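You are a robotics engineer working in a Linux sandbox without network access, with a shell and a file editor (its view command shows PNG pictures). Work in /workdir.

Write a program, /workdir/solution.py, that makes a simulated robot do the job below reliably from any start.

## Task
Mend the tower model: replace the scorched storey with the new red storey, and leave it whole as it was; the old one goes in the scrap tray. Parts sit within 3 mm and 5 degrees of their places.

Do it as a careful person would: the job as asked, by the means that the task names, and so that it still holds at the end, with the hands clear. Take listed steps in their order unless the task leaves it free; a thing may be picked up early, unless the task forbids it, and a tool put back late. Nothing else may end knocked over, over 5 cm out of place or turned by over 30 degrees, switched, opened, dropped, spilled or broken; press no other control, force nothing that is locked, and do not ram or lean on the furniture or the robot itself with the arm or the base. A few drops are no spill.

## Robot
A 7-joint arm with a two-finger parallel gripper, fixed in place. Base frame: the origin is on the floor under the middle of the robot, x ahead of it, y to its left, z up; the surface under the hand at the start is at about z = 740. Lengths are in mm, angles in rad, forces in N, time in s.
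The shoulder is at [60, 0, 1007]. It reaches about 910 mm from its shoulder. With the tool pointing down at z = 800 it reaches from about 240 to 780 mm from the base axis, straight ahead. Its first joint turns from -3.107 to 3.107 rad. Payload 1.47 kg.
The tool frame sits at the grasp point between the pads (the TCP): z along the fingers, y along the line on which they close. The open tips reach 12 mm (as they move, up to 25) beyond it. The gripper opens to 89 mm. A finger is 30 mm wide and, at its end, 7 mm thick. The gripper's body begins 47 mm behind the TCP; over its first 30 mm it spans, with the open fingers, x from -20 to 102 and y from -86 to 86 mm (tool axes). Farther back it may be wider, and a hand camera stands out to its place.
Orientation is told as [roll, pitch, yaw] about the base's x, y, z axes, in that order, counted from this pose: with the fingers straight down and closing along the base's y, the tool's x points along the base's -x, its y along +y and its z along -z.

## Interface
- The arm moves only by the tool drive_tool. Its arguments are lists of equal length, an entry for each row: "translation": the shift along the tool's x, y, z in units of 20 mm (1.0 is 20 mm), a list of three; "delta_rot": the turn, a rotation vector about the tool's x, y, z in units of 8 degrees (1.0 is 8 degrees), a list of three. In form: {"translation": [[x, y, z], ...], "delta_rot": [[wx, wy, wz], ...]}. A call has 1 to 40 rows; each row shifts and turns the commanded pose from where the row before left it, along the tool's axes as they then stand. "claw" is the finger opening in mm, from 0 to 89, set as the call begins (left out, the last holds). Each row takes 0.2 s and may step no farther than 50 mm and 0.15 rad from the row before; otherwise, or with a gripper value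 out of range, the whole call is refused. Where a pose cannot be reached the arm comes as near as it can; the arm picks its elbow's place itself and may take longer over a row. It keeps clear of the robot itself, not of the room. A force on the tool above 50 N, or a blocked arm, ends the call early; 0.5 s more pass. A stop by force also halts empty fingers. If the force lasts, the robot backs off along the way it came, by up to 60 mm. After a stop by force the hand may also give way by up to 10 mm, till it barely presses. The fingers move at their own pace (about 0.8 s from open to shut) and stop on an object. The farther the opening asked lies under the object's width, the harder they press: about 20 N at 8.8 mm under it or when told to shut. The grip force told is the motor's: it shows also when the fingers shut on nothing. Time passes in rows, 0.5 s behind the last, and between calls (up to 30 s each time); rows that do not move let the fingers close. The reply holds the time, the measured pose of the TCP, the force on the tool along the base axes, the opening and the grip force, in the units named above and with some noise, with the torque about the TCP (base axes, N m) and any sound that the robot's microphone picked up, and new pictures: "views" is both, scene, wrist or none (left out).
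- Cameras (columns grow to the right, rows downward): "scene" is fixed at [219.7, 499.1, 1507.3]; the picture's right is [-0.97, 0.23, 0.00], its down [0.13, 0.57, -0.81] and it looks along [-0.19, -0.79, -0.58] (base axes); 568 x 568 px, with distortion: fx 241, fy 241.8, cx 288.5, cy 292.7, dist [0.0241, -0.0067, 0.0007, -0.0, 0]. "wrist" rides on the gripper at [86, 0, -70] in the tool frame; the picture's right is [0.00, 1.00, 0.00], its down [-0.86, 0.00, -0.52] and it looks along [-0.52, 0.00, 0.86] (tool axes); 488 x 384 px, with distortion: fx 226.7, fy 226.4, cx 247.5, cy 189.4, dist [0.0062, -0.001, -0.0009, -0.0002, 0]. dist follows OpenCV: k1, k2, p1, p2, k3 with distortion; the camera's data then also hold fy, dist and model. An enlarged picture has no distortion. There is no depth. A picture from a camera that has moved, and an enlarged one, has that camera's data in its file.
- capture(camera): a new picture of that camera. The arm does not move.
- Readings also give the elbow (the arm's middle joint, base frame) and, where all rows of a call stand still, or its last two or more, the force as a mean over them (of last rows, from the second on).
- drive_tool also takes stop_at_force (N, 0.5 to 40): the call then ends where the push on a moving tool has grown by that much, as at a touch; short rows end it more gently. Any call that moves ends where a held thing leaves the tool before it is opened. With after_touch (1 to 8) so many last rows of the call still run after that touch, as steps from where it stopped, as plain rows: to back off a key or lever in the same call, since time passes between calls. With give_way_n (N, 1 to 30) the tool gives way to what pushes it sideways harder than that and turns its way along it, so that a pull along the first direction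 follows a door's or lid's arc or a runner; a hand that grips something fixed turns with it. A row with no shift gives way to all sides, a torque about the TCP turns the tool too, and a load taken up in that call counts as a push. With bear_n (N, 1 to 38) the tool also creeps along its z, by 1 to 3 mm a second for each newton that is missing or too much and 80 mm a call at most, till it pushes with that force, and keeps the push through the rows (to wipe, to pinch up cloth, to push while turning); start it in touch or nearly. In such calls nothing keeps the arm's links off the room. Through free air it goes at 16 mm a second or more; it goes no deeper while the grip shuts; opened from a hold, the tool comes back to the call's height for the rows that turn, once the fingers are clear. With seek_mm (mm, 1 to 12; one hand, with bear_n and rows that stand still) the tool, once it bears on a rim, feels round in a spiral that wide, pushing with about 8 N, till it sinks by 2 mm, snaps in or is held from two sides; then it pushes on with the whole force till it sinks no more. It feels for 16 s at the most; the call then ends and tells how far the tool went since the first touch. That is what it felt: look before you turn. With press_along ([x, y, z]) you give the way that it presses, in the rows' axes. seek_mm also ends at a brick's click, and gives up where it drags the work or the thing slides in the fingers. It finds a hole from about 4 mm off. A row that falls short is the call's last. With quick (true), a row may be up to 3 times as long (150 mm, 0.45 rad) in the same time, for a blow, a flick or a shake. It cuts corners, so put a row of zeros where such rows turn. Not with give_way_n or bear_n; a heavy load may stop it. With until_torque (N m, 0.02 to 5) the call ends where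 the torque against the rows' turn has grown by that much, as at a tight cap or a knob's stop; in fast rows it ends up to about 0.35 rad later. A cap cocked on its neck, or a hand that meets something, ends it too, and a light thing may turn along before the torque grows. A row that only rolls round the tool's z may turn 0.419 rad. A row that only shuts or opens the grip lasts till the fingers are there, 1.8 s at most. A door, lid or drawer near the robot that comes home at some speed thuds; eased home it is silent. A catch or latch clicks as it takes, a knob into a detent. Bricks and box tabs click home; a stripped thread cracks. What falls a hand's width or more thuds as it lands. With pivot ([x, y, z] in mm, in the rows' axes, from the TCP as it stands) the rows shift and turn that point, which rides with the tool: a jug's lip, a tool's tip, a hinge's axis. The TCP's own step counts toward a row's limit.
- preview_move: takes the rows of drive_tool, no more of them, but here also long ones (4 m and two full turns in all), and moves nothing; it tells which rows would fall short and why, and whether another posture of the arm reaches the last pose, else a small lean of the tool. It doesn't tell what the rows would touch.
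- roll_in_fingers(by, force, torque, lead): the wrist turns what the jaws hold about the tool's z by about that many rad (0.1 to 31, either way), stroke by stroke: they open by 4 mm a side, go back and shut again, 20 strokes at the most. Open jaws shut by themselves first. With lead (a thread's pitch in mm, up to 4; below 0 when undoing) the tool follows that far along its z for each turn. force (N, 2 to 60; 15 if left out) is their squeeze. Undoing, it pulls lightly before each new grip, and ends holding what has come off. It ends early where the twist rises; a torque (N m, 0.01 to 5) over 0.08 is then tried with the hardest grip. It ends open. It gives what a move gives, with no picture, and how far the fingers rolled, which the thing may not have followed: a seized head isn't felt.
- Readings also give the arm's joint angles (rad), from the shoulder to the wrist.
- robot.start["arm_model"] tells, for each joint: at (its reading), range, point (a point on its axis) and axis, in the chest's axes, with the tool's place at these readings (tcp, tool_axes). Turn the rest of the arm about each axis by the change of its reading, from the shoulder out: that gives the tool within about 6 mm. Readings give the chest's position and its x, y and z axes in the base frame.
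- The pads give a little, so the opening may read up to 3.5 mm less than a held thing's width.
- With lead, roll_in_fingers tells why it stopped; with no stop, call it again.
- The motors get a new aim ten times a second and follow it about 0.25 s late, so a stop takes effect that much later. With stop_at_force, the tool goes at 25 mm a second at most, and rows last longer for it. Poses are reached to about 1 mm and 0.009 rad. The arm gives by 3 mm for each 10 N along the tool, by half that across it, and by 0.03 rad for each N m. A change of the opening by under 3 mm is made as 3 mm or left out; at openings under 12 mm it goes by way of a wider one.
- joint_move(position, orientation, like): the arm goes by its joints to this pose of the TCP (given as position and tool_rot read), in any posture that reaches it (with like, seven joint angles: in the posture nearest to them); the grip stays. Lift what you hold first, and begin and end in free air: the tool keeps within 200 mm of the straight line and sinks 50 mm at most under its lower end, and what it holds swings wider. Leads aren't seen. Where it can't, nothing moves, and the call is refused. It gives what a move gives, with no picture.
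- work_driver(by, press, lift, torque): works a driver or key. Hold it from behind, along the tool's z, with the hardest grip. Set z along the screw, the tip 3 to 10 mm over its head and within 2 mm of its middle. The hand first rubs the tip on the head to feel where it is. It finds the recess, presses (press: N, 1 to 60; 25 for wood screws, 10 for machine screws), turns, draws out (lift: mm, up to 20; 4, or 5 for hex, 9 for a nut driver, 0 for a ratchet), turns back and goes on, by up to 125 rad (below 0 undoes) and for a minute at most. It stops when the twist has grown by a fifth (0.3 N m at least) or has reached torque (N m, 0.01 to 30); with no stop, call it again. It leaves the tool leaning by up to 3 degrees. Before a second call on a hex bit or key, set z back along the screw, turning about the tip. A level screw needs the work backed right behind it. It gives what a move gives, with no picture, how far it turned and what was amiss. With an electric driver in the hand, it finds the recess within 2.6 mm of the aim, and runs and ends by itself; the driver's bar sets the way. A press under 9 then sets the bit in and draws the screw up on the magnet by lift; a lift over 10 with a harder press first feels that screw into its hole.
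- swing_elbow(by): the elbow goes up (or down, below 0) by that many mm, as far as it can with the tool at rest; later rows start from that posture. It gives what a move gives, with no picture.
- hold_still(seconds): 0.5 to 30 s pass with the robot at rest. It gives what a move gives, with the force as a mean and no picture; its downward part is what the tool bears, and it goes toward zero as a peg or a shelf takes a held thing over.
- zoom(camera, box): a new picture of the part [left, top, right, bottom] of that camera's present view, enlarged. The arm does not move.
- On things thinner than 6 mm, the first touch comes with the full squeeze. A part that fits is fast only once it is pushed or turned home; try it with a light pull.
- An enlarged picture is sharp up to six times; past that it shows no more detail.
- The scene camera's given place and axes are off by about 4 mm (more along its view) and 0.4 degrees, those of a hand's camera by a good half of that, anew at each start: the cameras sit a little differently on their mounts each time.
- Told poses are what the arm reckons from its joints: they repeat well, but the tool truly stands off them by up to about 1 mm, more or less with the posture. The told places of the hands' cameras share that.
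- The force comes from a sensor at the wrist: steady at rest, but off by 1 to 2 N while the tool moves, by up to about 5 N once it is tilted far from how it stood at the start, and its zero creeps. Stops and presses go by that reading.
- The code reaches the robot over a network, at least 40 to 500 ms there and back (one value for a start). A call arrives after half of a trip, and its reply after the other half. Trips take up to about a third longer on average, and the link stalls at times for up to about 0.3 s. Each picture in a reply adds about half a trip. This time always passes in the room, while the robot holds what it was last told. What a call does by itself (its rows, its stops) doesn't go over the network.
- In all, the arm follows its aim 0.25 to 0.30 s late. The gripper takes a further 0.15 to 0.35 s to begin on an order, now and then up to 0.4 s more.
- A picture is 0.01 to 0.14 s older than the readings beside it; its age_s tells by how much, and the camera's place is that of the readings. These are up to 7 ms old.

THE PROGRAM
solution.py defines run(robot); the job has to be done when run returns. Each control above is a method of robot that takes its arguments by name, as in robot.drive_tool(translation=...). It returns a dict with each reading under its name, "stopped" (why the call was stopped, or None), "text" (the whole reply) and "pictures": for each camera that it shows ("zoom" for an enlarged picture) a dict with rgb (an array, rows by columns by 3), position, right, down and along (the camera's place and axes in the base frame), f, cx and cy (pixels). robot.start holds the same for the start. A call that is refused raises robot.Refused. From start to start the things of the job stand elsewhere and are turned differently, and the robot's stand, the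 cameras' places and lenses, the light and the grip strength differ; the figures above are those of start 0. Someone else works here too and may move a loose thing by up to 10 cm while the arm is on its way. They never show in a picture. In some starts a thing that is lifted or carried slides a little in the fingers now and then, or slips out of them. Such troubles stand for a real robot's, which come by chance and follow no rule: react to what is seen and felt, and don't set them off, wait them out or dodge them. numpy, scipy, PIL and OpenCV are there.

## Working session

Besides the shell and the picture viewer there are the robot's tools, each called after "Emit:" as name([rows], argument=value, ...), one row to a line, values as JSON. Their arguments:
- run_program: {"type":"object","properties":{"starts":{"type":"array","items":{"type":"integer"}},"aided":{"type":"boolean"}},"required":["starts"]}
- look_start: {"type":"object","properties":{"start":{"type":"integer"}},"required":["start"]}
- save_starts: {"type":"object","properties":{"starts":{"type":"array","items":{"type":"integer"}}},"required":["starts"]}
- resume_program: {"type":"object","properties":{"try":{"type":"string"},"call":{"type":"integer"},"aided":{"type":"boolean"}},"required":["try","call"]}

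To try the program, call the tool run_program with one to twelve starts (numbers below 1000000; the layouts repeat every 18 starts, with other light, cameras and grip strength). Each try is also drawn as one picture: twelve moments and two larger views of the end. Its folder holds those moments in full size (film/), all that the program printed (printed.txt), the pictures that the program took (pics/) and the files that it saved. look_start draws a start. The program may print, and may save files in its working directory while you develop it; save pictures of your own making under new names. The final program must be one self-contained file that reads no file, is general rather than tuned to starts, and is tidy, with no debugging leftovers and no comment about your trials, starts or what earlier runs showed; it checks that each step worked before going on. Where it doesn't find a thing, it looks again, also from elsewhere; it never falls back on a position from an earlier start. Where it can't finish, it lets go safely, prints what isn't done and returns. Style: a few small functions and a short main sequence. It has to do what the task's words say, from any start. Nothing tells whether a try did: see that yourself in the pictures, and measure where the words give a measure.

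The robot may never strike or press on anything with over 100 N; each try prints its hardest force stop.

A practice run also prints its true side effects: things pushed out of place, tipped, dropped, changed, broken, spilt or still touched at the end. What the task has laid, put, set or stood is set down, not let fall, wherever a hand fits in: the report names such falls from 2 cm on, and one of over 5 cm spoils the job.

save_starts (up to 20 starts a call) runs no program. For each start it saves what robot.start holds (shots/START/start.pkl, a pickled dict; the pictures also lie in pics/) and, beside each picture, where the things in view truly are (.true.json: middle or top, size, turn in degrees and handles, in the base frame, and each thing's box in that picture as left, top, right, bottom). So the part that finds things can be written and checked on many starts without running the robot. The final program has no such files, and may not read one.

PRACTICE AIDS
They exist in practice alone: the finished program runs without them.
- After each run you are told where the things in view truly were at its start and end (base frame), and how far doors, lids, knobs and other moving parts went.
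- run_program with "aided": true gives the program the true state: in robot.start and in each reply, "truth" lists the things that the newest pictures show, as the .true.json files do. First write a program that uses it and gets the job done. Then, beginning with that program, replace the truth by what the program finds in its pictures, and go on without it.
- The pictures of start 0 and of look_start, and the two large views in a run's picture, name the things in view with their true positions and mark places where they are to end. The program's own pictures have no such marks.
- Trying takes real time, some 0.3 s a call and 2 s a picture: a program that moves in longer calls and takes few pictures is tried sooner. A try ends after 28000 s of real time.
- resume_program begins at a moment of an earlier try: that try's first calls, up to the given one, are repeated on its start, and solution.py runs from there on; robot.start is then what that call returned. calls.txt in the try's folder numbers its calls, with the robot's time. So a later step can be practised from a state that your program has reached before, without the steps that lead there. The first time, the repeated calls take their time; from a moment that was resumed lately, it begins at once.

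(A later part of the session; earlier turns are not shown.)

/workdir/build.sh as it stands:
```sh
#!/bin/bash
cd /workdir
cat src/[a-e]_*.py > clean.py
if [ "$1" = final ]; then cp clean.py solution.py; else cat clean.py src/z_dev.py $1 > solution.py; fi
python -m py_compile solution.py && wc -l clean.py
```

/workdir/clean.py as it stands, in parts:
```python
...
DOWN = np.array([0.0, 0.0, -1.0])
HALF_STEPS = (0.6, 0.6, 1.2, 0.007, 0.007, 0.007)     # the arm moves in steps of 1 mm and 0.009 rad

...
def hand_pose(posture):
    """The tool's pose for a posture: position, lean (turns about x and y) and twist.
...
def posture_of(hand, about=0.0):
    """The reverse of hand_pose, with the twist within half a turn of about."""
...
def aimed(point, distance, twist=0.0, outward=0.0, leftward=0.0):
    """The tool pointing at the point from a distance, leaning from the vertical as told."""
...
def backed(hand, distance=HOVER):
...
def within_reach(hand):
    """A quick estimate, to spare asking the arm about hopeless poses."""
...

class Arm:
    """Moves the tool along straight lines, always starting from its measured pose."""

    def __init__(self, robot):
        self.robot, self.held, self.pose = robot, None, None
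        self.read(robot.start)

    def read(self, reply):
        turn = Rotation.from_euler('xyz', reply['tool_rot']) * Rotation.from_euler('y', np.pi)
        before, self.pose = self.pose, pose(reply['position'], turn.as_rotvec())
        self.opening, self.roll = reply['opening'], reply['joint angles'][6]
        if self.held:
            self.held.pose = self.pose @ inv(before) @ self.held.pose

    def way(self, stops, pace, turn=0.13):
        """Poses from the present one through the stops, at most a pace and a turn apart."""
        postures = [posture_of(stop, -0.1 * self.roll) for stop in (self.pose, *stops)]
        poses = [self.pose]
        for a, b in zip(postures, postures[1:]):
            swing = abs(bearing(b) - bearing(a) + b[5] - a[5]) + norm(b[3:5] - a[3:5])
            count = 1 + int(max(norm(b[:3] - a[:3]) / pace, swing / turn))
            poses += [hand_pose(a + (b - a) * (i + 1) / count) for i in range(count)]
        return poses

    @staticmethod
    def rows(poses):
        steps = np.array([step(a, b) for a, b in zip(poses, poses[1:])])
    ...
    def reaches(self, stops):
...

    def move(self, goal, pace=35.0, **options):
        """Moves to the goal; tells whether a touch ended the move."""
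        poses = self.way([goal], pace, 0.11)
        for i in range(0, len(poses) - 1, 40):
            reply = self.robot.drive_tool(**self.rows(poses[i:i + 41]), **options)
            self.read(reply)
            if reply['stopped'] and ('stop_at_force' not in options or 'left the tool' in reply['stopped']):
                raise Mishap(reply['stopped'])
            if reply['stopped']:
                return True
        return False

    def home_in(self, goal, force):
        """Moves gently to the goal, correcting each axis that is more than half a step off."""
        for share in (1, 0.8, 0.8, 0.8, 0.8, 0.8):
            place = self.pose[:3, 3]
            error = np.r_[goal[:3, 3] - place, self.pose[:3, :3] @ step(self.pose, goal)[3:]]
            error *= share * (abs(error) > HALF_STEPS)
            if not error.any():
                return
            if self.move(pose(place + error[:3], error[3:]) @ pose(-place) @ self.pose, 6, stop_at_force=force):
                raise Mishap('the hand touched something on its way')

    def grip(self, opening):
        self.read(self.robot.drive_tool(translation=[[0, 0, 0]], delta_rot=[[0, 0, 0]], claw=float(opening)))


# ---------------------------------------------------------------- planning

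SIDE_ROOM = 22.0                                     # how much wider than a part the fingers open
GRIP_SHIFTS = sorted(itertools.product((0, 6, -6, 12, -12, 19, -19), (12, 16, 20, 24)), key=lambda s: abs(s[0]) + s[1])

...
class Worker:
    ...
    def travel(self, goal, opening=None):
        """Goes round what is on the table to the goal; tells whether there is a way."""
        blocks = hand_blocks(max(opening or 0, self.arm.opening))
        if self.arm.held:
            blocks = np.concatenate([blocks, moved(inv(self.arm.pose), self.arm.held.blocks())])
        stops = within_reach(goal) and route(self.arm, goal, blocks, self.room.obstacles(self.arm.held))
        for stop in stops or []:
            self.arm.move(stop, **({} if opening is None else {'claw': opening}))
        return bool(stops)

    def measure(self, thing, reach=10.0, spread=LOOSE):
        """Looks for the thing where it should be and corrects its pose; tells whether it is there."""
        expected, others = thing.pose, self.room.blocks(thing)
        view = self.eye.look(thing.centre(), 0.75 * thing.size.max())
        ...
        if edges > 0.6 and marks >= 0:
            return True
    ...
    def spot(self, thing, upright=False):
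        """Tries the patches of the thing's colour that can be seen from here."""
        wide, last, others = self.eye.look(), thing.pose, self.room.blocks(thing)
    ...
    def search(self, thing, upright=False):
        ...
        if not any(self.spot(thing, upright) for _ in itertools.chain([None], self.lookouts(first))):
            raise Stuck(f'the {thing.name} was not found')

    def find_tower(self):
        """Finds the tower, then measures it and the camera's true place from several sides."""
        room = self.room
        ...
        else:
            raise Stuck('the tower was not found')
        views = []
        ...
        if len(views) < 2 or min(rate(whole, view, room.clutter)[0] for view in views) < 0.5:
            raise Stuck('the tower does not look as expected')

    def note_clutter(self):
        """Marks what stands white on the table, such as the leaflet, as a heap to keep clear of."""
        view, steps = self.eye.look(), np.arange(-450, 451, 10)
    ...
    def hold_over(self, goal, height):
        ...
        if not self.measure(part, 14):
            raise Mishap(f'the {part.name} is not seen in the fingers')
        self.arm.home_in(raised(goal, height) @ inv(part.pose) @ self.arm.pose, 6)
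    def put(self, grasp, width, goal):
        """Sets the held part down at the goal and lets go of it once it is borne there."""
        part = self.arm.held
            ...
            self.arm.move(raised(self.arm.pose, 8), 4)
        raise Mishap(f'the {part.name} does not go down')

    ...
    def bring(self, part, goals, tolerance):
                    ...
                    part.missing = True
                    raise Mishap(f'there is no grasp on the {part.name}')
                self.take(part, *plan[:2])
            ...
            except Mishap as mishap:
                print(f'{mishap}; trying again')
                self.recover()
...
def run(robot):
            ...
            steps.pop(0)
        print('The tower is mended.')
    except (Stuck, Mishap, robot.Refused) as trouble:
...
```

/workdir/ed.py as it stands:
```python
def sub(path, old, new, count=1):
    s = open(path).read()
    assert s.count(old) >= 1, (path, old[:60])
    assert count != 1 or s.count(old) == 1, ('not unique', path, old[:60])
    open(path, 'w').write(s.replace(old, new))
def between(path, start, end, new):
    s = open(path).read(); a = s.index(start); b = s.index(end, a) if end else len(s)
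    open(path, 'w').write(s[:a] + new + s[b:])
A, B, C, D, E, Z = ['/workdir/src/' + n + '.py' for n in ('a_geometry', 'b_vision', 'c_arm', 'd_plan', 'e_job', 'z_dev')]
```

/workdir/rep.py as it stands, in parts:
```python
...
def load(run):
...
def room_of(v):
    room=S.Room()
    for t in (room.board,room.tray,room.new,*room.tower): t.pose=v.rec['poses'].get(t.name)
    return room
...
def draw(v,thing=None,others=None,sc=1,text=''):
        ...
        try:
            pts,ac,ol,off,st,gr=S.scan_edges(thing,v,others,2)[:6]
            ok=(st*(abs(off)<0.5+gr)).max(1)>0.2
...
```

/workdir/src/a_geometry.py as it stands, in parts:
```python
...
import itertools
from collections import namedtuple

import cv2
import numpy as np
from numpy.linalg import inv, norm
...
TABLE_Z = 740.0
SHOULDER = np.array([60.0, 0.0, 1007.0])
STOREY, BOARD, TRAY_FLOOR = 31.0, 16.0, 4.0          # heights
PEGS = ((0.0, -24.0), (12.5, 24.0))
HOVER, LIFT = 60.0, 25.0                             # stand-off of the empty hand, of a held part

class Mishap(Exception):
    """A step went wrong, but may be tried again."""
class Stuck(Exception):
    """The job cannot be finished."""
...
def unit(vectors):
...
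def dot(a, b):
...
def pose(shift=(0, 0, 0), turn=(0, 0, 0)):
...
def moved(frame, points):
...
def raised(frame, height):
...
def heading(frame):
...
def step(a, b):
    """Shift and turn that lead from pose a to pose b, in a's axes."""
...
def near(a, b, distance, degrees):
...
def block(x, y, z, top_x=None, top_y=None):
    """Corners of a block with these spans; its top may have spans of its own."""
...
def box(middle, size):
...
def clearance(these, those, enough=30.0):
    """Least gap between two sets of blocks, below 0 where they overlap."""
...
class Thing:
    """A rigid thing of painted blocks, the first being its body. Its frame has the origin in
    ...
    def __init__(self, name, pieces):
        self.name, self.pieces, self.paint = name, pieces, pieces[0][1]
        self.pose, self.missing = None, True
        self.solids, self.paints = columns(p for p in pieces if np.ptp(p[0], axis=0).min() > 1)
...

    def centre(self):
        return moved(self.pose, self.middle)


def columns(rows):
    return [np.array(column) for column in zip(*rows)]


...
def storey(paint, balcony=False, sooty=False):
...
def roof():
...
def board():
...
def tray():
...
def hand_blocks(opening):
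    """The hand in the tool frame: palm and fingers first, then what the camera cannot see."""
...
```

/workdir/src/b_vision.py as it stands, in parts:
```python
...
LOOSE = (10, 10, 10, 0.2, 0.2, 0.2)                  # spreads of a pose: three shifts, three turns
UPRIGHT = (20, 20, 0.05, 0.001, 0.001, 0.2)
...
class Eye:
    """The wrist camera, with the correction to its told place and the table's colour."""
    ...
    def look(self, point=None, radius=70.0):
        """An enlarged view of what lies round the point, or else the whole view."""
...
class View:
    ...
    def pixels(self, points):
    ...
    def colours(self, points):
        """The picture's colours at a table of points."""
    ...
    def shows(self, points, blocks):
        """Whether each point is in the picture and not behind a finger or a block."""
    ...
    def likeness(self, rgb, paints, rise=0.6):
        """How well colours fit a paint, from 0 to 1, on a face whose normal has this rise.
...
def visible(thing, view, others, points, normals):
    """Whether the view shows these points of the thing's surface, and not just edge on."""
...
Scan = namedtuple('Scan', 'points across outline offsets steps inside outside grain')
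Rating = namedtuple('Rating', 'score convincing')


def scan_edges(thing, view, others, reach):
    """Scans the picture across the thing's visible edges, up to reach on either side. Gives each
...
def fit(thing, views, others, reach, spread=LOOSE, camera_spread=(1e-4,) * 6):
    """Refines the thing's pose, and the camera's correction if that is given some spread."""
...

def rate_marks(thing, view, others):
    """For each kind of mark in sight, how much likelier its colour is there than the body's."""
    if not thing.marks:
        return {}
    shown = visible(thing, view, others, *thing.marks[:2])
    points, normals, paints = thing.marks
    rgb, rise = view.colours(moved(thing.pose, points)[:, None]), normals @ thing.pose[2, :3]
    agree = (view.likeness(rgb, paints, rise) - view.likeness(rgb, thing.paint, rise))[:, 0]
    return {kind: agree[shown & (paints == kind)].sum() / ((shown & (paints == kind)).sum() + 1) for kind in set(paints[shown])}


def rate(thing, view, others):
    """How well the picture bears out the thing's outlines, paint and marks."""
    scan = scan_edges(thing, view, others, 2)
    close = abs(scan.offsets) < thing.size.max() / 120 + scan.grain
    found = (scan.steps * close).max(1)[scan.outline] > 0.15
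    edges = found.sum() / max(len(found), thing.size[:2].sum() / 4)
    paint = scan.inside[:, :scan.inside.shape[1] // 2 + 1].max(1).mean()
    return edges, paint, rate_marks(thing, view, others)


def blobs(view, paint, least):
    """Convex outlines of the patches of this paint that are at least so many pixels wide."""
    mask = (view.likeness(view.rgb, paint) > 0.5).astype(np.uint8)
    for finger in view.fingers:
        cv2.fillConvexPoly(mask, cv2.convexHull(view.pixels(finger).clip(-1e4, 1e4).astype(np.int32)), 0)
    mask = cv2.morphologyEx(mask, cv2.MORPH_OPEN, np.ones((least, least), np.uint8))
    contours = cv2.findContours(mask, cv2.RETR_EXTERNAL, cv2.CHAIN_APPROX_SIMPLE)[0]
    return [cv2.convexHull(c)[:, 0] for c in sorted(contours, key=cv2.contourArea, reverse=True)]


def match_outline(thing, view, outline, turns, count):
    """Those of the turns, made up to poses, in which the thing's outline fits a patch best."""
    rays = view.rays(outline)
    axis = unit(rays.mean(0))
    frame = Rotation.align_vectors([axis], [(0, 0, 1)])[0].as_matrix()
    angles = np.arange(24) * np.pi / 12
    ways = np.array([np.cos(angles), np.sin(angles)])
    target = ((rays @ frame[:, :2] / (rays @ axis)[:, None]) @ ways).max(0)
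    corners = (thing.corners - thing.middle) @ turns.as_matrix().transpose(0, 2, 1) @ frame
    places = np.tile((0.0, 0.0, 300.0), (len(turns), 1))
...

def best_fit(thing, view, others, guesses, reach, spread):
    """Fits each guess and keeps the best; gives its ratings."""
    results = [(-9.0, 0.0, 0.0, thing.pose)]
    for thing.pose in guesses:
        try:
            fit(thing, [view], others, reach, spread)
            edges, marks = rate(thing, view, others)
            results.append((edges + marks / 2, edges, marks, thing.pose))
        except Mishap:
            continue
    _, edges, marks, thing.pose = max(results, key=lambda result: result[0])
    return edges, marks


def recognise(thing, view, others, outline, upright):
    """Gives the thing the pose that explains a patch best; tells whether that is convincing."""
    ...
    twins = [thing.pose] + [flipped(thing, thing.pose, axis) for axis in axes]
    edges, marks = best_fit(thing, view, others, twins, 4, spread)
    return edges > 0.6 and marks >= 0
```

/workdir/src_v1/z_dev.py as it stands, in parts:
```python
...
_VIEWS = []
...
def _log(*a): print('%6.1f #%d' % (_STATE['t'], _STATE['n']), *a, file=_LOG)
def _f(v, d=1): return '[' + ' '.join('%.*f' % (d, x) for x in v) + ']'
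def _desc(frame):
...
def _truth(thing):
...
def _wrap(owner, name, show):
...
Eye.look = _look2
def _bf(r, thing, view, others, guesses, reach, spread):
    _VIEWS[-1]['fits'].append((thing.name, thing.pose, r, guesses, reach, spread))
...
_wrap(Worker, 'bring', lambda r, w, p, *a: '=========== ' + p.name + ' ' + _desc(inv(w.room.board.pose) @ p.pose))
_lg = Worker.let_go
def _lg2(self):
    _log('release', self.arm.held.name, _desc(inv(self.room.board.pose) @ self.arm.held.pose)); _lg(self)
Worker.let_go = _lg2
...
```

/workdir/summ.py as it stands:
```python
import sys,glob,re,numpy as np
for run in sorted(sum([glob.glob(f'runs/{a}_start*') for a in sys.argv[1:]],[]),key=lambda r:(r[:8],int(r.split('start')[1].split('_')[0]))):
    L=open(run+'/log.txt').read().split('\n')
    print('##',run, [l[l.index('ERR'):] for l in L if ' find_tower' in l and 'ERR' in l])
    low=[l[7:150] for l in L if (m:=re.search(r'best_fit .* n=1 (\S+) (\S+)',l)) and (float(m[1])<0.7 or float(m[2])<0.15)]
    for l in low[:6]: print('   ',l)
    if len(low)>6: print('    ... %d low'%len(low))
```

```bash
cd /workdir && cat > /tmp/e2.py <<'EOF'
import sys; sys.path.insert(0,'/workdir')
from ed import *
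sub(A,"HOVER, LIFT = 60.0, 25.0 ","HOVER, LIFT = 60.0, 50.0 ")
sub(A,"self.pose, self.missing = None, True","self.pose, self.missing, self.fallen = None, True, False")
sub(A,'''    def centre(self):
        return moved(self.pose, self.middle)
''','''    def centre(self):
        return moved(self.pose, self.middle)

    def seat(self):
        """The pose of a part that sits on this one."""
        return pose(self.pose[:3, 3] + (0, 0, self.size[2]), (0, 0, heading(self.pose)))
''')
sub(B,"Rating = namedtuple('Rating', 'score convincing')\n","")
between(B,'def rate_marks','def match_outline','''def rate_marks(thing, view, others):
    """For each kind of mark in sight, how much likelier its colour is there than the body's."""
    if not thing.marks:
        return []
    points, normals, paints = thing.marks
    rgb, rise = view.colours(moved(thing.pose, points)[:, None]), normals @ thing.pose[2, :3]
    agree = (view.likeness(rgb, paints, rise) - view.likeness(rgb, thing.paint, rise))[:, 0]
    shown = visible(thing, view, others, points, normals)
    kinds = [agree[shown & (paints == paint)] for paint in set(paints[shown])]
    return [kind.sum() / (len(kind) + 1) for kind in kinds]


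def rate(thing, view, others):
    """Whether the picture bears out the thing's outlines, paint and marks, and a score for that."""
    scan = scan_edges(thing, view, others, 2)
    close = abs(scan.offsets) < thing.size.max() / 120 + scan.grain
    found = (scan.steps * close).max(1)[scan.outline] > 0.15
    edges = found.sum() / max(len(found), thing.size[:2].sum() / 4)
    paint = scan.inside[:, :scan.inside.shape[1] // 2 + 1].max(1).mean()
    marks = rate_marks(thing, view, others)
    return edges > 0.7 and paint > 0.6 and min(marks, default=0) > -0.2, edges + (paint + sum(marks)) / 2


def looks_gone(thing, view, others):
    """Whether the thing's place is in plain sight and much of it shows another colour."""
    points, inward, normals, paints = thing.edges
    points = points + 3 * inward
    shown = visible(thing, view, others, points, normals)
    like = view.likeness(view.colours(moved(thing.pose, points)[:, None]), paints, normals @ thing.pose[2, :3])
    return shown.sum() > thing.size[:2].sum() / 3 and like[shown].mean() < 0.7


def blobs(view, paint, covers, least):
    """Convex outlines of the uncovered patches of this paint that are so many pixels wide at least."""
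    mask = (view.likeness(view.rgb, paint) > 0.5).astype(np.uint8)
    for cover in (*view.fingers, *covers):
        cv2.fillConvexPoly(mask, cv2.convexHull(view.pixels(cover).clip(-1e4, 1e4).astype(np.int32)), 0)
    mask = cv2.morphologyEx(mask, cv2.MORPH_OPEN, np.ones((least, least), np.uint8))
    contours = cv2.findContours(mask, cv2.RETR_EXTERNAL, cv2.CHAIN_APPROX_SIMPLE)[0]
    return [cv2.convexHull(c)[:, 0] for c in sorted(contours, key=cv2.contourArea, reverse=True)]


''')
between(B,'def best_fit','def recognise','''def best_fit(thing, view, others, guesses, reach, spread):
    """Fits each guess and keeps the best; tells whether the picture bears it out."""
    results = [(False, -9.0, thing.pose)]
    for thing.pose in guesses:
        with suppress(Mishap):
            fit(thing, [view], others, reach, spread)
            results.append((*rate(thing, view, others), thing.pose))
    convincing, _, thing.pose = max(results, key=lambda result: result[1])
    return convincing


''')
sub(B,'''    edges, marks = best_fit(thing, view, others, twins, 4, spread)
    return edges > 0.6 and marks >= 0
''','''    return best_fit(thing, view, others, twins, 4, spread)
''')
sub(A,'from collections import namedtuple\n','from collections import namedtuple\nfrom contextlib import suppress\nfrom functools import cache\n')

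sub(C,"HALF_STEPS = (0.6, 0.6, 1.2, 0.007, 0.007, 0.007)     # the arm moves in steps of 1 mm and 0.009 rad","NEAR_ENOUGH = (0.8, 0.8, 1.2, 0.009, 0.009, 0.009)   # the arm moves in steps of 1 mm and 0.009 rad")
between(C,'class Arm:','    def way','''class Arm:
    """Moves the tool along straight lines from its measured pose, and keeps track of what it holds."""

    def __init__(self, robot):
        self.robot, self.held, self.width, self.pose = robot, None, None, None
        self.read(robot.start)

    def read(self, reply):
        turn = Rotation.from_euler('xyz', reply['tool_rot']) * Rotation.from_euler('y', np.pi)
        before, self.pose = self.pose, pose(reply['position'], turn.as_rotvec())
        self.opening, self.roll = reply['opening'], reply['joint angles'][6]
        part = self.held
        if part:
            part.pose = self.pose @ inv(before) @ part.pose
            if 'left the tool' in (reply['stopped'] or '') or self.opening < self.width - 8:
                self.held, part.missing, part.fallen = None, True, True
                raise Mishap(f'the {part.name} slipped out of the fingers')

''')
between(C,'    def move(',None,'''    def move(self, goal, pace=35.0, **options):
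        """Moves to the goal; tells whether a touch ended the move."""
        poses = self.way([goal], pace, 0.11)
        for i in range(0, len(poses) - 1, 40):
            reply = self.robot.drive_tool(**self.rows(poses[i:i + 41]), **options)
            self.read(reply)
            if reply['stopped'] and 'stop_at_force' not in options:
                raise Mishap(reply['stopped'])
            if reply['stopped']:
                return True
        return False

    def home_in(self, goal):
        """Moves gently to the goal, and again along each axis that is still off."""
        for share in (1, 0.8, 0.8, 0.8):
            place = self.pose[:3, 3]
            error = np.r_[goal[:3, 3] - place, self.pose[:3, :3] @ step(self.pose, goal)[3:]]
            error *= share * (abs(error) > NEAR_ENOUGH)
            if not error.any():
                return
            if self.move(pose(place + error[:3], error[3:]) @ pose(-place) @ self.pose, 5, stop_at_force=7):
                raise Mishap('the hand touched something on its way')

    def lower(self, depth, pace):
        self.move(raised(self.pose, -depth), pace, stop_at_force=5)

    def grip(self, opening):
        self.read(self.robot.drive_tool(translation=[[0, 0, 0]], delta_rot=[[0, 0, 0]], claw=float(opening)))


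''')
EOF
python /tmp/e2.py
cat > src/d_plan.py <<'EOF'
# ---------------------------------------------------------------- the table and what is due

def resting(part, place, yaw, turn=(0, 0, 0)):
    """The part's pose when it is turned so and touches the table with its middle over the place."""
    frame = pose(place, (0, 0, yaw)) @ pose(turn=turn) @ pose(-part.middle)
    return raised(frame, place[2] - moved(frame, part.solids)[..., 2].min())


def apart(a, b):
    return norm((a - b)[:2])


def distance_to_line(point, a, b):
    return apart(point, a + np.clip(dot(point - a, b - a) / (dot(b - a, b - a) + 1e-9), 0, 1) * (b - a))


class Room:
    """What is known of the table: the things, and where something else stands on it."""

    def __init__(self):
        self.board, self.tray = Thing('baseboard', board()), Thing('scrap tray', tray())
        self.old, self.new = Thing('scorched storey', storey('red', sooty=True)), Thing('red storey', storey('red'))
        ground = Thing('grey storey', storey('grey'))
        upper = [Thing('cream storey', storey('cream', balcony=True)), Thing('yellow storey', storey('yellow')),
                 Thing('blue storey', storey('blue', balcony=True)), Thing('white storey', storey('white')),
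                 Thing('roof', roof())]
        self.before, self.after = [ground, self.old, *upper], [ground, self.new, *upper]
        self.parts = [self.old, *self.after]
        self.clutter = np.empty((0, 8, 3))

    def things(self, but=None):
        return [t for t in (self.board, self.tray, *self.parts) if t.pose is not None and t is not but]

    def blocks(self, but=None):
        return np.concatenate([np.empty((0, 8, 3))] + [thing.blocks() for thing in self.things(but)])

    def obstacles(self, but=None):
        table = block((-2000, 2000), (-2000, 2000), (0, self.place()[2]))
        return np.concatenate([self.blocks(but), self.clutter, [table]])

    def place(self, x=0.0, y=0.0):
        """A point on the table, given in the baseboard's frame."""
        return moved(self.board.pose, np.array([x, y, 0]))

    def on_board(self, thing):
        return apart(thing.centre(), self.place()) < 75

    def free_places(self, part, room):
        """Places before and beside the tower with so much room round them, the handiest first."""
        tower, others = self.place(), [t.centre() for t in self.things(part) if not self.on_board(t)]
        blocks, yaw = np.concatenate([self.blocks(part), self.clutter]), heading(self.board.pose)

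        def is_free(place):
            plot = moved(pose(place, (0, 0, yaw)), box((0, 0, 20), (54, 90, 40)))
            return apart(place, tower) > 170 and clearance(plot[None], blocks, room) >= room

        def cost(place):
            crossings = [min(distance_to_line(o, tower, place), distance_to_line(place, tower, o)) < 75 for o in others]
            return apart(place, tower) + 70 * sum(crossings)

        grid = [self.place(x, y) for x in range(-330, 331, 15) for y in range(-270, 1, 15)]
        return sorted(filter(is_free, grid), key=cost)

    def parking(self, part, room=45):
        return [resting(part, place, heading(self.board.pose)) for place in self.free_places(part, room)[:120:6]]

    def detours(self, part):
        """Sets of poses on the free table from which the part is easier to take:
        upright, on its back end, and tipped so far that it settles upright."""
        places = self.free_places(part, 90)[:60:20] + self.free_places(part, 40)[:1]
        yaws = heading(self.board.pose) + np.radians([0, 45, -45, 90, -90, 135, -135, 180])
        yield [resting(part, place, yaw) for place in places for yaw in yaws[:5]]
        on_end = [(-1.0, 0, 0), (1.0, 0, 0)] if part.name == 'roof' else [(-np.pi / 2, 0, 0)]
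        for turns in (on_end, [(0, 0.8, 0), (0, -0.8, 0)]):
            if part.pose[2, 2] < 0.7:
                yield [resting(part, place, yaw, turn) for place in places for yaw in yaws for turn in turns]

    def built(self):
        """The baseboard and the parts that sit on it as they should in the end."""
        built = [self.board]
        for part in self.after:
            if part.missing or part.fallen or not near(part.pose, built[-1].seat(), 4, 3.5):
                break
            built.append(part)
        return built

    def scrapped(self):
        if self.tray.missing or self.old.missing or self.old.fallen:
            return False
        return (abs(moved(inv(self.tray.pose), self.old.centre()) - (0, 0, 19.5)) < (40, 40, 5)).all()

    def undone(self):
        jobs = [f'set the {part.name} on the tower' for part in self.after[len(self.built()) - 1:]]
        return jobs if self.scrapped() else ['put the scorched storey in the tray'] + jobs

    def tasks(self):
        """The part to move next, then those that may be in its way: each with the poses that it
        may be brought to and the part that it is to sit on, if any."""
        built = self.built()
        wanted = self.after[len(built) - 1:len(built)] if self.scrapped() else [self.old]
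        astray = [part for part in self.parts if part not in built and (part.fallen or self.on_board(part))]
        part = max(astray or wanted, key=lambda other: other.centre()[2])
        if part is self.old:
            yield part, [self.tray.pose @ pose((0, 0, TRAY_FLOOR), (0, 0, yaw))
                         for yaw in np.radians(np.arange(0, 360, 15))], None
        elif [part] == wanted and len(astray) <= 1:
            yield part, [built[-1].seat()], built[-1]
        else:
            yield part, self.parking(part), None
        for other in sorted(self.parts, key=lambda other: apart(other.centre(), part.centre())):
            above = [p for p in self.parts if apart(p.centre(), other.centre()) < 45
                     and p.centre()[2] > other.centre()[2]]
            if other is not part and apart(other.centre(), part.centre()) < 130 and not above:
                yield other, self.parking(other, 80), None


# ---------------------------------------------------------------- grasps and ways

SIDE_ROOM = 22.0                                     # how much wider than a part the fingers open
GRIP_SHIFTS = sorted(itertools.product((0, 6, -6, 12, -12, 19, -19), (12, 16, 20, 24)),
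                     key=lambda shift: abs(shift[0]) + shift[1])

Plan = namedtuple('Plan', 'grasp width goal')


def open_for(width):
    return min(width + SIDE_ROOM, 89.0)


def grasps(part):
    """Ways to turn the tool on a part, in the part's frame, with the width between the fingers."""
    for axis, sign, angle in itertools.product((0, 2, 1), (1, -1), np.radians(np.arange(0, 360, 10))):
        if part.size[axis] < 85:
            across, first = sign * np.eye(3)[axis], np.eye(3)[axis - 1]
            grasp = pose(part.middle)
            grasp[:3, :3] = np.transpose([np.cross(across, first), across, first])
            yield grasp @ pose(turn=(0, angle, 0)), part.size[axis]


def effort(hand):
    """How awkward a pose of the tool is; infinite if it is out of the question."""
    if hand[2, 2] > -0.3 or not (within_reach(backed(hand, 12)) and within_reach(backed(hand, HOVER + 12))):
        return np.inf
    posture = posture_of(hand)
    return norm(posture[3:5]) + 0.02 * abs(posture[5])


def hand_fits(hand, width, obstacles):
    """Whether the hand has room at a pose, shut and open, and on the way to it."""
    blocks = np.concatenate([hand_blocks(width), hand_blocks(open_for(width))])
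    return all(clearance(moved(backed(hand, back), blocks), obstacles, 3) >= 3 for back in (0, HOVER / 2, HOVER))


def choose(room, arm, part, goals):
    """The least awkward grasp that takes the part to one of the goals."""
    obstacles = room.obstacles(part)
    ways = [(turned, width) for turned, width in grasps(part) if effort(part.pose @ turned) < np.inf]

    @cache
    def holds(way):
        turned, width = ways[way]
        shifted = [turned @ pose((shift, 0, -back)) for shift, back in GRIP_SHIFTS]
        return [grasp for grasp in shifted if clearance(moved(grasp, hand_blocks(width + 4)), part.solids) > 1.5
                and hand_fits(part.pose @ grasp, width, obstacles)]

    options = sorted((effort(part.pose @ turned) + effort(goal @ turned) + 0.01 * rank + 0.3 * (width != 54), way, rank)
                     for way, (turned, width) in enumerate(ways) for rank, goal in enumerate(goals))
    plans = (next((Plan(grasp, ways[way][1], goals[rank]) for grasp in holds(way)
                   if hand_fits(goals[rank] @ grasp, ways[way][1], obstacles)), None)
             for cost, way, rank in options if cost < np.inf)
    for plan in itertools.islice(filter(None, plans), 40):
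        take, leave = part.pose @ plan.grasp, plan.goal @ plan.grasp
        if arm.reaches([backed(take), take, raised(take, LIFT), raised(leave, LIFT), leave, backed(leave)]):
            return plan
    return None


def route(arm, goal, blocks, obstacles):
    """Stops on a short way to the goal on which the blocks that ride with the tool stay clear."""
    start, end = arm.pose[:3, 3], goal[:3, 3]
    margin = min(15, *(clearance(moved(hand, blocks), obstacles) - 2 for hand in (arm.pose, goal)))
    options = [[goal]]
    for height in (start[2], end[2], *np.arange(min(start[2], end[2]) + 30, 1130, 30)):
        up, over = raised(arm.pose, height - start[2]), raised(goal, height - end[2])
        inward = (posture_of(up) + posture_of(over)) / 2
        inward[:2] = SHOULDER[:2] + 370 * unit(inward[:2] - SHOULDER[:2])
        options += [[up, over, goal], [up, hand_pose(inward), over, goal]]

    def length(stops):
        return norm(np.diff([start] + [stop[:3, 3] for stop in stops], axis=0), axis=1).sum()

    for stops in sorted(options, key=length):
        stops = [b for a, b in zip([arm.pose] + stops, stops) if not near(a, b, 0.1, 0.1)] or [goal]
        if (all(clearance(moved(hand, blocks), obstacles, 15) >= margin for hand in arm.way(stops, 12))
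                and arm.reaches(stops)):
            return stops
    return None


EOF
cat > src/e_job.py <<'EOF'
# ---------------------------------------------------------------- looking

class Scout:
    """Moves the hand about the table, and finds and measures what is on it."""

    def __init__(self, robot):
        self.arm, self.room = Arm(robot), Room()
        self.eye = Eye(robot, self.arm)

    def travel(self, goal, opening=None):
        """Goes round what is on the table to the goal; tells whether there is a way."""
        blocks = hand_blocks(self.arm.opening)
        if opening:
            blocks = np.concatenate([blocks, hand_blocks(opening)])
        if self.arm.held:
            blocks = np.concatenate([blocks, moved(inv(self.arm.pose), self.arm.held.blocks())])
        stops = within_reach(goal) and route(self.arm, goal, blocks, self.room.obstacles(self.arm.held))
        for stop in stops or []:
            self.arm.move(stop, **({'claw': float(opening)} if opening else {}))
        return bool(stops)

    def measure(self, thing, guesses=()):
        """Looks for the thing where it should be and corrects its pose; tells whether it is there."""
        expected, spread = thing.pose, UPRIGHT if thing is self.room.tray else LOOSE
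        view = self.eye.look(thing.centre(), 0.75 * thing.size.max())
        thing.missing = not best_fit(thing, view, self.room.blocks(thing), [expected, *guesses], 10, spread)
        if thing.missing:
            thing.pose = expected
        return not thing.missing

    def spot(self, thing):
        """Tries the patches of the thing's colour that can be seen from here."""
        wide, last, others = self.eye.look(), thing.pose, self.room.blocks(thing)
        lookalikes = [b for other in self.room.things(thing) for b in other.blocks()
                      if other.paint == thing.paint and not other.missing]
        present = [self.room.clutter] + [other.blocks() for other in self.room.things(thing) if not other.missing]
        camera = wide.camera()[:3, 3]
        for patch in blobs(wide, thing.paint, lookalikes, 5)[:6]:
            rays = wide.rays(patch)
            ray = unit(rays.min(0) + rays.max(0))
            distance = (TABLE_Z + 15 - camera[2]) / min(ray[2], -0.05)
            radius = norm(rays - ray, axis=1).max() * distance
            if not 0.3 < radius / thing.size.max() < 2 or distance > 900:
                continue
            point = camera + distance * ray
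            view = self.eye.look(point, max(1.3 * radius, 0.8 * thing.size.max()))
            outlines = [o for o in blobs(view, thing.paint, lookalikes, 7)
                        if cv2.pointPolygonTest(o, view.pixels(point).tolist(), False) > 0]
            if (outlines and recognise(thing, view, others, outlines[0], thing not in self.room.parts)
                    and thing.blocks()[..., 2].min() > TABLE_Z - 12
                    and clearance(thing.blocks(), np.concatenate(present)) > -12):
                thing.missing = False
                return True
        thing.pose = last
        return False

    def lookouts(self, first=None):
        """Poses of the hand from which the table can be seen, beginning with this point of it."""
        points = [self.room.place(x, y) for x, y in ((40, 0), (280, 30), (-220, -20), (0, -200))]
        hands = []
        for twist, point in itertools.product((0, 1.4, -1.4), ([] if first is None else [first]) + points):
            hands += list(filter(within_reach, [aimed(point, 380, twist, 0.55), aimed(point, 450, twist, 0.7)]))[:1]
        return hands

    def rise(self):
        return any(self.travel(hand, 89) for hand in self.lookouts())

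    def search(self, thing, skip=0):
        """Looks for the thing from here and then from elsewhere, skipping so many of these places at first."""
        hands = [self.arm.pose] + self.lookouts(None if thing.pose is None else np.r_[thing.centre()[:2], TABLE_Z])
        for hand in hands[skip:] + hands[:skip]:
            if (hand is self.arm.pose or self.travel(hand, 89)) and self.spot(thing):
                return
        raise Stuck(f'the {thing.name} was not found')

    def review(self, but):
        """Makes sure that the loose things in sight still lie where they were seen."""
        view = self.eye.look()
        for thing in self.room.things(but):
            expected = thing.pose
            if not self.room.on_board(thing) and looks_gone(thing, view, self.room.blocks(thing)):
                if not self.measure(thing) or not near(thing.pose, expected, 8, 8):
                    raise Mishap(f'the {thing.name} is not where it was seen')

    def find_tower(self):
        """Finds the tower, then measures it and the camera's true place from several sides."""
        room = self.room
        levels = [(room.board, 0.0)] + [(part, BOARD + STOREY * i) for i, part in enumerate(room.before)]
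        whole = Thing('tower', [(b + (0, 0, z), paint) for part, z in levels for b, paint in part.pieces])
        for swing in (0, -0.4, -0.4, -0.4, 1.6, 0.4):
            turn = pose(SHOULDER, (0, 0, swing)) @ pose(-SHOULDER)
            if swing and self.arm.reaches([turn @ self.arm.pose]):
                self.arm.move(turn @ self.arm.pose)
            if self.spot(whole):
                break
        else:
            raise Stuck('the tower was not found')
        views = []
        for sight in ((0, 0.75, 0), (1.5, 0.55, 0.4), (0, 0.3, 0), (-1.5, 0.55, -0.4), None):
            for part, z in levels:
                part.pose, part.missing = raised(whole.pose, z), False
            middle = room.place() + (0, 0, 125)
            if sight and self.travel(aimed(middle, 290, *sight), 89):
                views.append(self.eye.look(middle, 150))
                fit(whole, views, room.clutter, 6, (9, 9, 0.3, 0.003, 0.003, 0.1), (2.5,) * 3 + (0.004,) * 3)
        if sum(rate(whole, view, room.clutter)[0] for view in views) < 2:
            raise Stuck('the tower does not look as expected')

    def note_clutter(self):
        """Marks what stands white on the table, such as the leaflet, as a heap to keep clear of."""
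        view, steps = self.eye.look(), np.arange(-450, 451, 10)
        grid = np.array([[self.room.place(x, y) for x in steps] for y in steps])
        shown = view.shows(grid.reshape(-1, 3), self.room.blocks()).reshape(grid.shape[:2])
        white = (shown & (view.likeness(view.colours(grid), 'white') > 0.3)).astype(np.uint8)
        white = cv2.morphologyEx(white, cv2.MORPH_OPEN, np.ones((3, 3), np.uint8))
        white = cv2.morphologyEx(white, cv2.MORPH_CLOSE, np.ones((15, 15), np.uint8))
        heights = np.minimum(40 * cv2.distanceTransform(white, cv2.DIST_L2, 3), 280)
        self.room.clutter = np.array([
            point + block((-10, 10), (-10, 10), (0, height))
            for point, height in zip(grid[::2, ::2].reshape(-1, 3), heights[::2, ::2].ravel()) if height > 0
        ]).reshape(-1, 8, 3)


# ---------------------------------------------------------------- handling

class Worker(Scout):
    """Carries and stacks the parts, and checks each step."""

    def confirm(self, thing, expected):
        if not self.measure(thing) or not near(thing.pose, expected, 4, 4):
            raise Mishap(f'the {thing.name} is not where it should be')

    def take(self, part, plan, wary):
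        """Closes in on the part, looking at it on the way, and lifts it."""
        seen = part.pose
        if not self.travel(backed(seen @ plan.grasp), open_for(plan.width)):
            raise Mishap(f'there is no clear way to the {part.name}')
        if wary:
            self.review(part)
        for distance in (45, 0, 0):
            self.confirm(part, seen)
            self.arm.home_in(backed(part.pose @ plan.grasp, distance))
        self.arm.grip(0)
        if abs(self.arm.opening - plan.width) < 5:
            self.arm.held, self.arm.width = part, plan.width
            if not self.arm.move(raised(self.arm.pose, LIFT), 5, stop_at_force=10):
                return
            self.arm.lower(LIFT, 2)
        self.let_go()
        part.missing = True
        raise Mishap(f'the {part.name} did not come with the hand')

    def hold_over(self, goal, offset):
        """Sees how the part sits in the fingers and brings it to this offset from the goal."""
        part, hand = self.arm.held, self.arm.pose
        slid = [hand @ pose((0, 0, 5), (0, angle, 0)) @ inv(hand) @ part.pose for angle in (-0.5, -0.25, 0.25, 0.5)]
        if not self.measure(part, slid):
            raise Mishap(f'the {part.name} is not seen in the fingers')
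        self.arm.home_in(pose(offset) @ goal @ inv(part.pose) @ self.arm.pose)

    def put(self, part, plan, wary):
        """Sets the held part down at the goal and lets go of it once it is borne there."""
        if not self.travel(raised(plan.goal, LIFT) @ plan.grasp):
            raise Mishap(f'there is no clear way for the {part.name}')
        if wary:
            self.review(part)
        self.hold_over(plan.goal, (0, 0, 20))
        for x, y in ((0, 0), (0, 0), (1.5, 0), (-1.5, 0), (0, 1.5), (0, -1.5)):
            self.hold_over(plan.goal, (x, y, 12))
            self.arm.lower(22, 1.5)
            if part.pose[2, 3] - plan.goal[2, 3] < 5:
                part.fallen = False
                self.let_go()
                self.measure(part)
                return
            self.arm.move(raised(self.arm.pose, 8), 4)
        raise Mishap(f'the {part.name} does not go down')

    def let_go(self):
        self.arm.held = None
        self.arm.grip(open_for(self.arm.opening - 4))
        self.arm.move(backed(self.arm.pose), 12)

    def carry(self, wary):
        """Makes the move that is due, or else one that makes it possible."""
        for part, goals, support in self.room.tasks():
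            for poses in itertools.chain([goals], self.room.detours(part)):
                plan = choose(self.room, self.arm, part, poses)
                if not plan:
                    continue
                if support in self.room.parts and poses is goals:
                    self.travel(backed(plan.goal @ plan.grasp, 20), open_for(plan.width))
                    self.confirm(support, support.pose)
                    plan = plan._replace(goal=support.seat())
                self.take(part, plan, wary)
                self.put(part, plan, wary)
                return
        part = next(self.room.tasks())[0]
        part.missing = True
        raise Mishap(f'there is no grasp on the {part.name}')

    def set_aside(self):
        """Sets the held part down on the free table, turned as it is."""
        part = self.arm.held
        grasp, turn = inv(part.pose) @ self.arm.pose, step(np.eye(4), part.pose)[3:]
        with suppress(Mishap):
            self.arm.move(raised(self.arm.pose, 15), 5, stop_at_force=10)
            for place in self.room.free_places(part, 50)[:120:6]:
                if self.travel(raised(resting(part, place, 0, turn), LIFT) @ grasp):
                    break
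        if self.arm.held:
            self.arm.lower(part.blocks()[..., 2].min() - TABLE_Z + 20, 2.5)
            part.missing = True
            self.let_go()

    def recover(self):
        """Gets the hand empty and clear after a mishap."""
        with suppress(Mishap):
            if self.arm.held:
                self.set_aside()
            else:
                self.arm.move(backed(self.arm.pose, 50), 5, stop_at_force=15)

    def mend(self):
        """Moves one part after another until all is in place, whatever befalls them on the way."""
        moves = failures = 0
        while self.room.undone():
            try:
                for thing in (self.room.tray, *self.room.parts):
                    if thing.missing:
                        self.search(thing, max(failures - 2, 0))
                if self.room.undone():
                    self.carry(wary=not failures)
                moves, failures = moves + 1, 0
            except Mishap as mishap:
                print(f'{mishap}; trying again')
                self.recover()
                moves, failures = moves + 1, failures + 1
            if (failures > 8 or moves > 50) and self.room.undone():
                raise Stuck('too many attempts went wrong')


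def run(robot):
    worker = Worker(robot)
    try:
        worker.find_tower()
        worker.rise()
        worker.note_clutter()
        worker.mend()
        print('The tower is mended.')
    except (Stuck, Mishap, robot.Refused) as trouble:
        print(f'Stopped: {trouble}. Not done: {"; ".join(worker.room.undone())}.')
        worker.recover()
    if worker.room.board.pose is not None:
        with suppress(Mishap):
            worker.rise()
EOF
python - <<'EOF'
import sys; sys.path.insert(0,'/workdir')
from ed import *
between(Z,'def _bf(',"_lg = Worker.let_go",'''def _rates(thing, view, others):
    try: scan = scan_edges(thing, view, others, 2)
    except Exception: return (0, 0, 0)
    found = (scan.steps * (abs(scan.offsets) < thing.size.max() / 120 + scan.grain)).max(1)[scan.outline] > 0.15
    return (found.sum() / max(len(found), thing.size[:2].sum() / 4), scan.inside[:, :scan.inside.shape[1] // 2 + 1].max(1).mean(), *sorted(rate_marks(thing, view, others)))
def _bf(r, thing, view, others, guesses, reach, spread):
    q = _rates(thing, view, others) if thing.pose is not None else (0, 0, 0)
    _VIEWS[-1]['fits'].append((thing.name, thing.pose, q, guesses, reach, spread))
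    return '%s n=%d %s %s ' % (thing.name, len(guesses), 'ok' if r else 'NO', _f(q, 2)) + (_desc(thing.pose) + _truth(thing) if thing.pose is not None else '')
_wrap(None, 'best_fit', _bf)
_wrap(None, 'choose', lambda r, room, arm, part, goals: '%s %d goals -> %s' % (part.name, len(goals), r and (_f(r[0][:3, 3]), float(r[1]), _f(posture_of(part.pose @ r[0])[3:], 2), _f(posture_of(r[2] @ r[0])[3:], 2), _desc(inv(room.board.pose) @ r[2]))))
_wrap(None, 'route', lambda r, *a: r and [_f(s[:3, 3], 0) for s in r])
_wrap(Scout, 'find_tower', lambda r, w: _desc(w.room.board.pose) + _truth(w.room.board) + ' corr ' + _f(step(np.eye(4), w.eye.correction), 4))
_wrap(Scout, 'note_clutter', lambda r, w: len(w.room.clutter))
_wrap(Scout, 'spot', lambda r, w, t, *a, **k: (t.name, r))
_wrap(Worker, 'put', lambda r, w, p, plan, *a: '=========== ' + p.name + ' ' + _desc(inv(w.room.board.pose) @ p.pose) + ' off ' + _f(step(plan.goal, p.pose) * [1, 1, 1, 57.3, 57.3, 57.3]))
_wrap(Worker, 'carry', lambda r, *a, **k: '')
_gone = looks_gone
def looks_gone(thing, view, others):
    r = _gone(thing, view, others)
    if r: _log('GONE?', thing.name)
    return r
''')
sub(Z,"    _log('release', self.arm.held.name, _desc(inv(self.room.board.pose) @ self.arm.held.pose)); _lg(self)","    if self.arm.held: _log('release', self.arm.held.name, _desc(inv(self.room.board.pose) @ self.arm.held.pose))\n    _lg(self)")
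s=open('rep.py').read().replace('(room.board,room.tray,room.new,*room.tower)','(room.board,room.tray,*room.parts)').replace('room.tower','room.before')
s=s.replace("pts,ac,ol,off,st,gr=S.scan_edges(thing,v,others,2)[:6]","pts,ac,ol,off,st,_,_,gr=S.scan_edges(thing,v,others,2)").replace(">0.2\n",">0.15\n")
open('rep.py','w').write(s)
open('summ.py','w').write('''import sys,glob,re,numpy as np
for run in sorted(sum([glob.glob(f'runs/{a}_start*') for a in sys.argv[1:]],[]),key=lambda r:(r[:8],int(r.split('start')[1].split('_')[0]))):
    L=open(run+'/log.txt').read().split('\\n')
    print('##',run, [l[l.index('yaw'):] for l in L if ' find_tower' in l and 'yaw' in l], sum('=====' in l for l in L),'puts')
    low=[l[:170] for l in L if 'GONE' in l or 'carry raised' in l or re.search(r'n=[15] NO',l) or ((m:=re.search(r'n=[15] ok \\[(\\S+) ([\\d.]+)',l)) and (float(m[1])<0.8 or float(m[2])<0.7))]
    for l in low[:10]: print('   ',l)
    if len(low)>10: print('    ... %d low'%len(low))
''')
EOF
./build.sh; python -V; cat > /tmp/tr.py <<'EOF'
import sys; sys.path.insert(0,'/workdir')
from rep import *
import json
for run in sorted(glob.glob('runs/011_start*'))+['runs/009_start2']:
    st=run.split('start')[1]
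    T=[t for t in json.load(open(f'shots/{st}/pics/000_scene.true.json'))['things'] if 'tray' in t['name']][0]
    for v in load(run):
        if v.rec['fits'] and v.rec['fits'][-1][0]=='scrap tray':
            t=S.Room().tray; o=room_of(v).blocks(None)[:0]
            B=[b for b in S.blobs(v,'slate',[],7)]
            if not B: continue
            r=S.recognise(t,v,o,B[0],True)
            if t.pose is None: continue
            try: sc=S.rate(t,v,o)
            except S.Mishap: continue
            print(run[5:],v.n,r,'%.2f'%sc[1],(t.pose[:3,3]-T['top']+(0,0,4)).round(1),round(np.degrees(S.heading(t.pose)),1))
EOF
python /tmp/tr.py | awk '$3=="True" || $4>0.9'
```

```text
1061 clean.py
Python 3.13.15
011_start0 21 True 1.36 [ 0.6 -0.1 -0. ] -135.2
011_start1 21 True 1.35 [ 1.4 -0.4 -0. ] 44.8
011_start3 21 True 1.26 [ 1.8 -0.3 -0. ] 45.2
011_start4 21 True 1.29 [ 0.6 -0.4 -0. ] -135.1
011_start5 21 True 1.22 [ 1.2  3.2 -0. ] -134.8
011_start5 23 False 0.96 [-157.2  533.4    0. ] -45.0
011_start5 27 True 1.24 [ 0.8  3.  -0. ] -135.0
011_start5 29 False 0.91 [-150.   533.8    0. ] 44.9
011_start5 33 True 1.23 [ 0.1  0.8 -0. ] 45.2
011_start6 21 True 1.34 [ 1.1  1.5 -0. ] -135.1
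009_start2 22 True 1.39 [-1.   2.4 -0. ] -135.0
009_start2 27 True 1.38 [-1.2  2.6 -0. ] 44.8
009_start2 32 True 1.39 [0.3 3.8 0. ] 45.1
009_start2 37 False 0.92 [199.4  90.2   0. ] 134.8
009_start2 45 False 1.13 [-176.7  567.2    0. ] -179.9
009_start2 46 False 0.98 [363.3   6.5   0. ] -44.9
009_start2 47 True 1.37 [-1.6  1.9 -0. ] -135.3
009_start2 51 True 1.30 [1.9 1.1 0. ] -135.0
```

```bash
cd /workdir && python - <<'EOF'
import sys; sys.path.insert(0,'/workdir')
from ed import *
sub(E,"(9, 9, 0.3, 0.003, 0.003, 0.1)","(9, 9, 2, 0.003, 0.003, 0.1)")
EOF
./build.sh
```

```text
1061 clean.py
```

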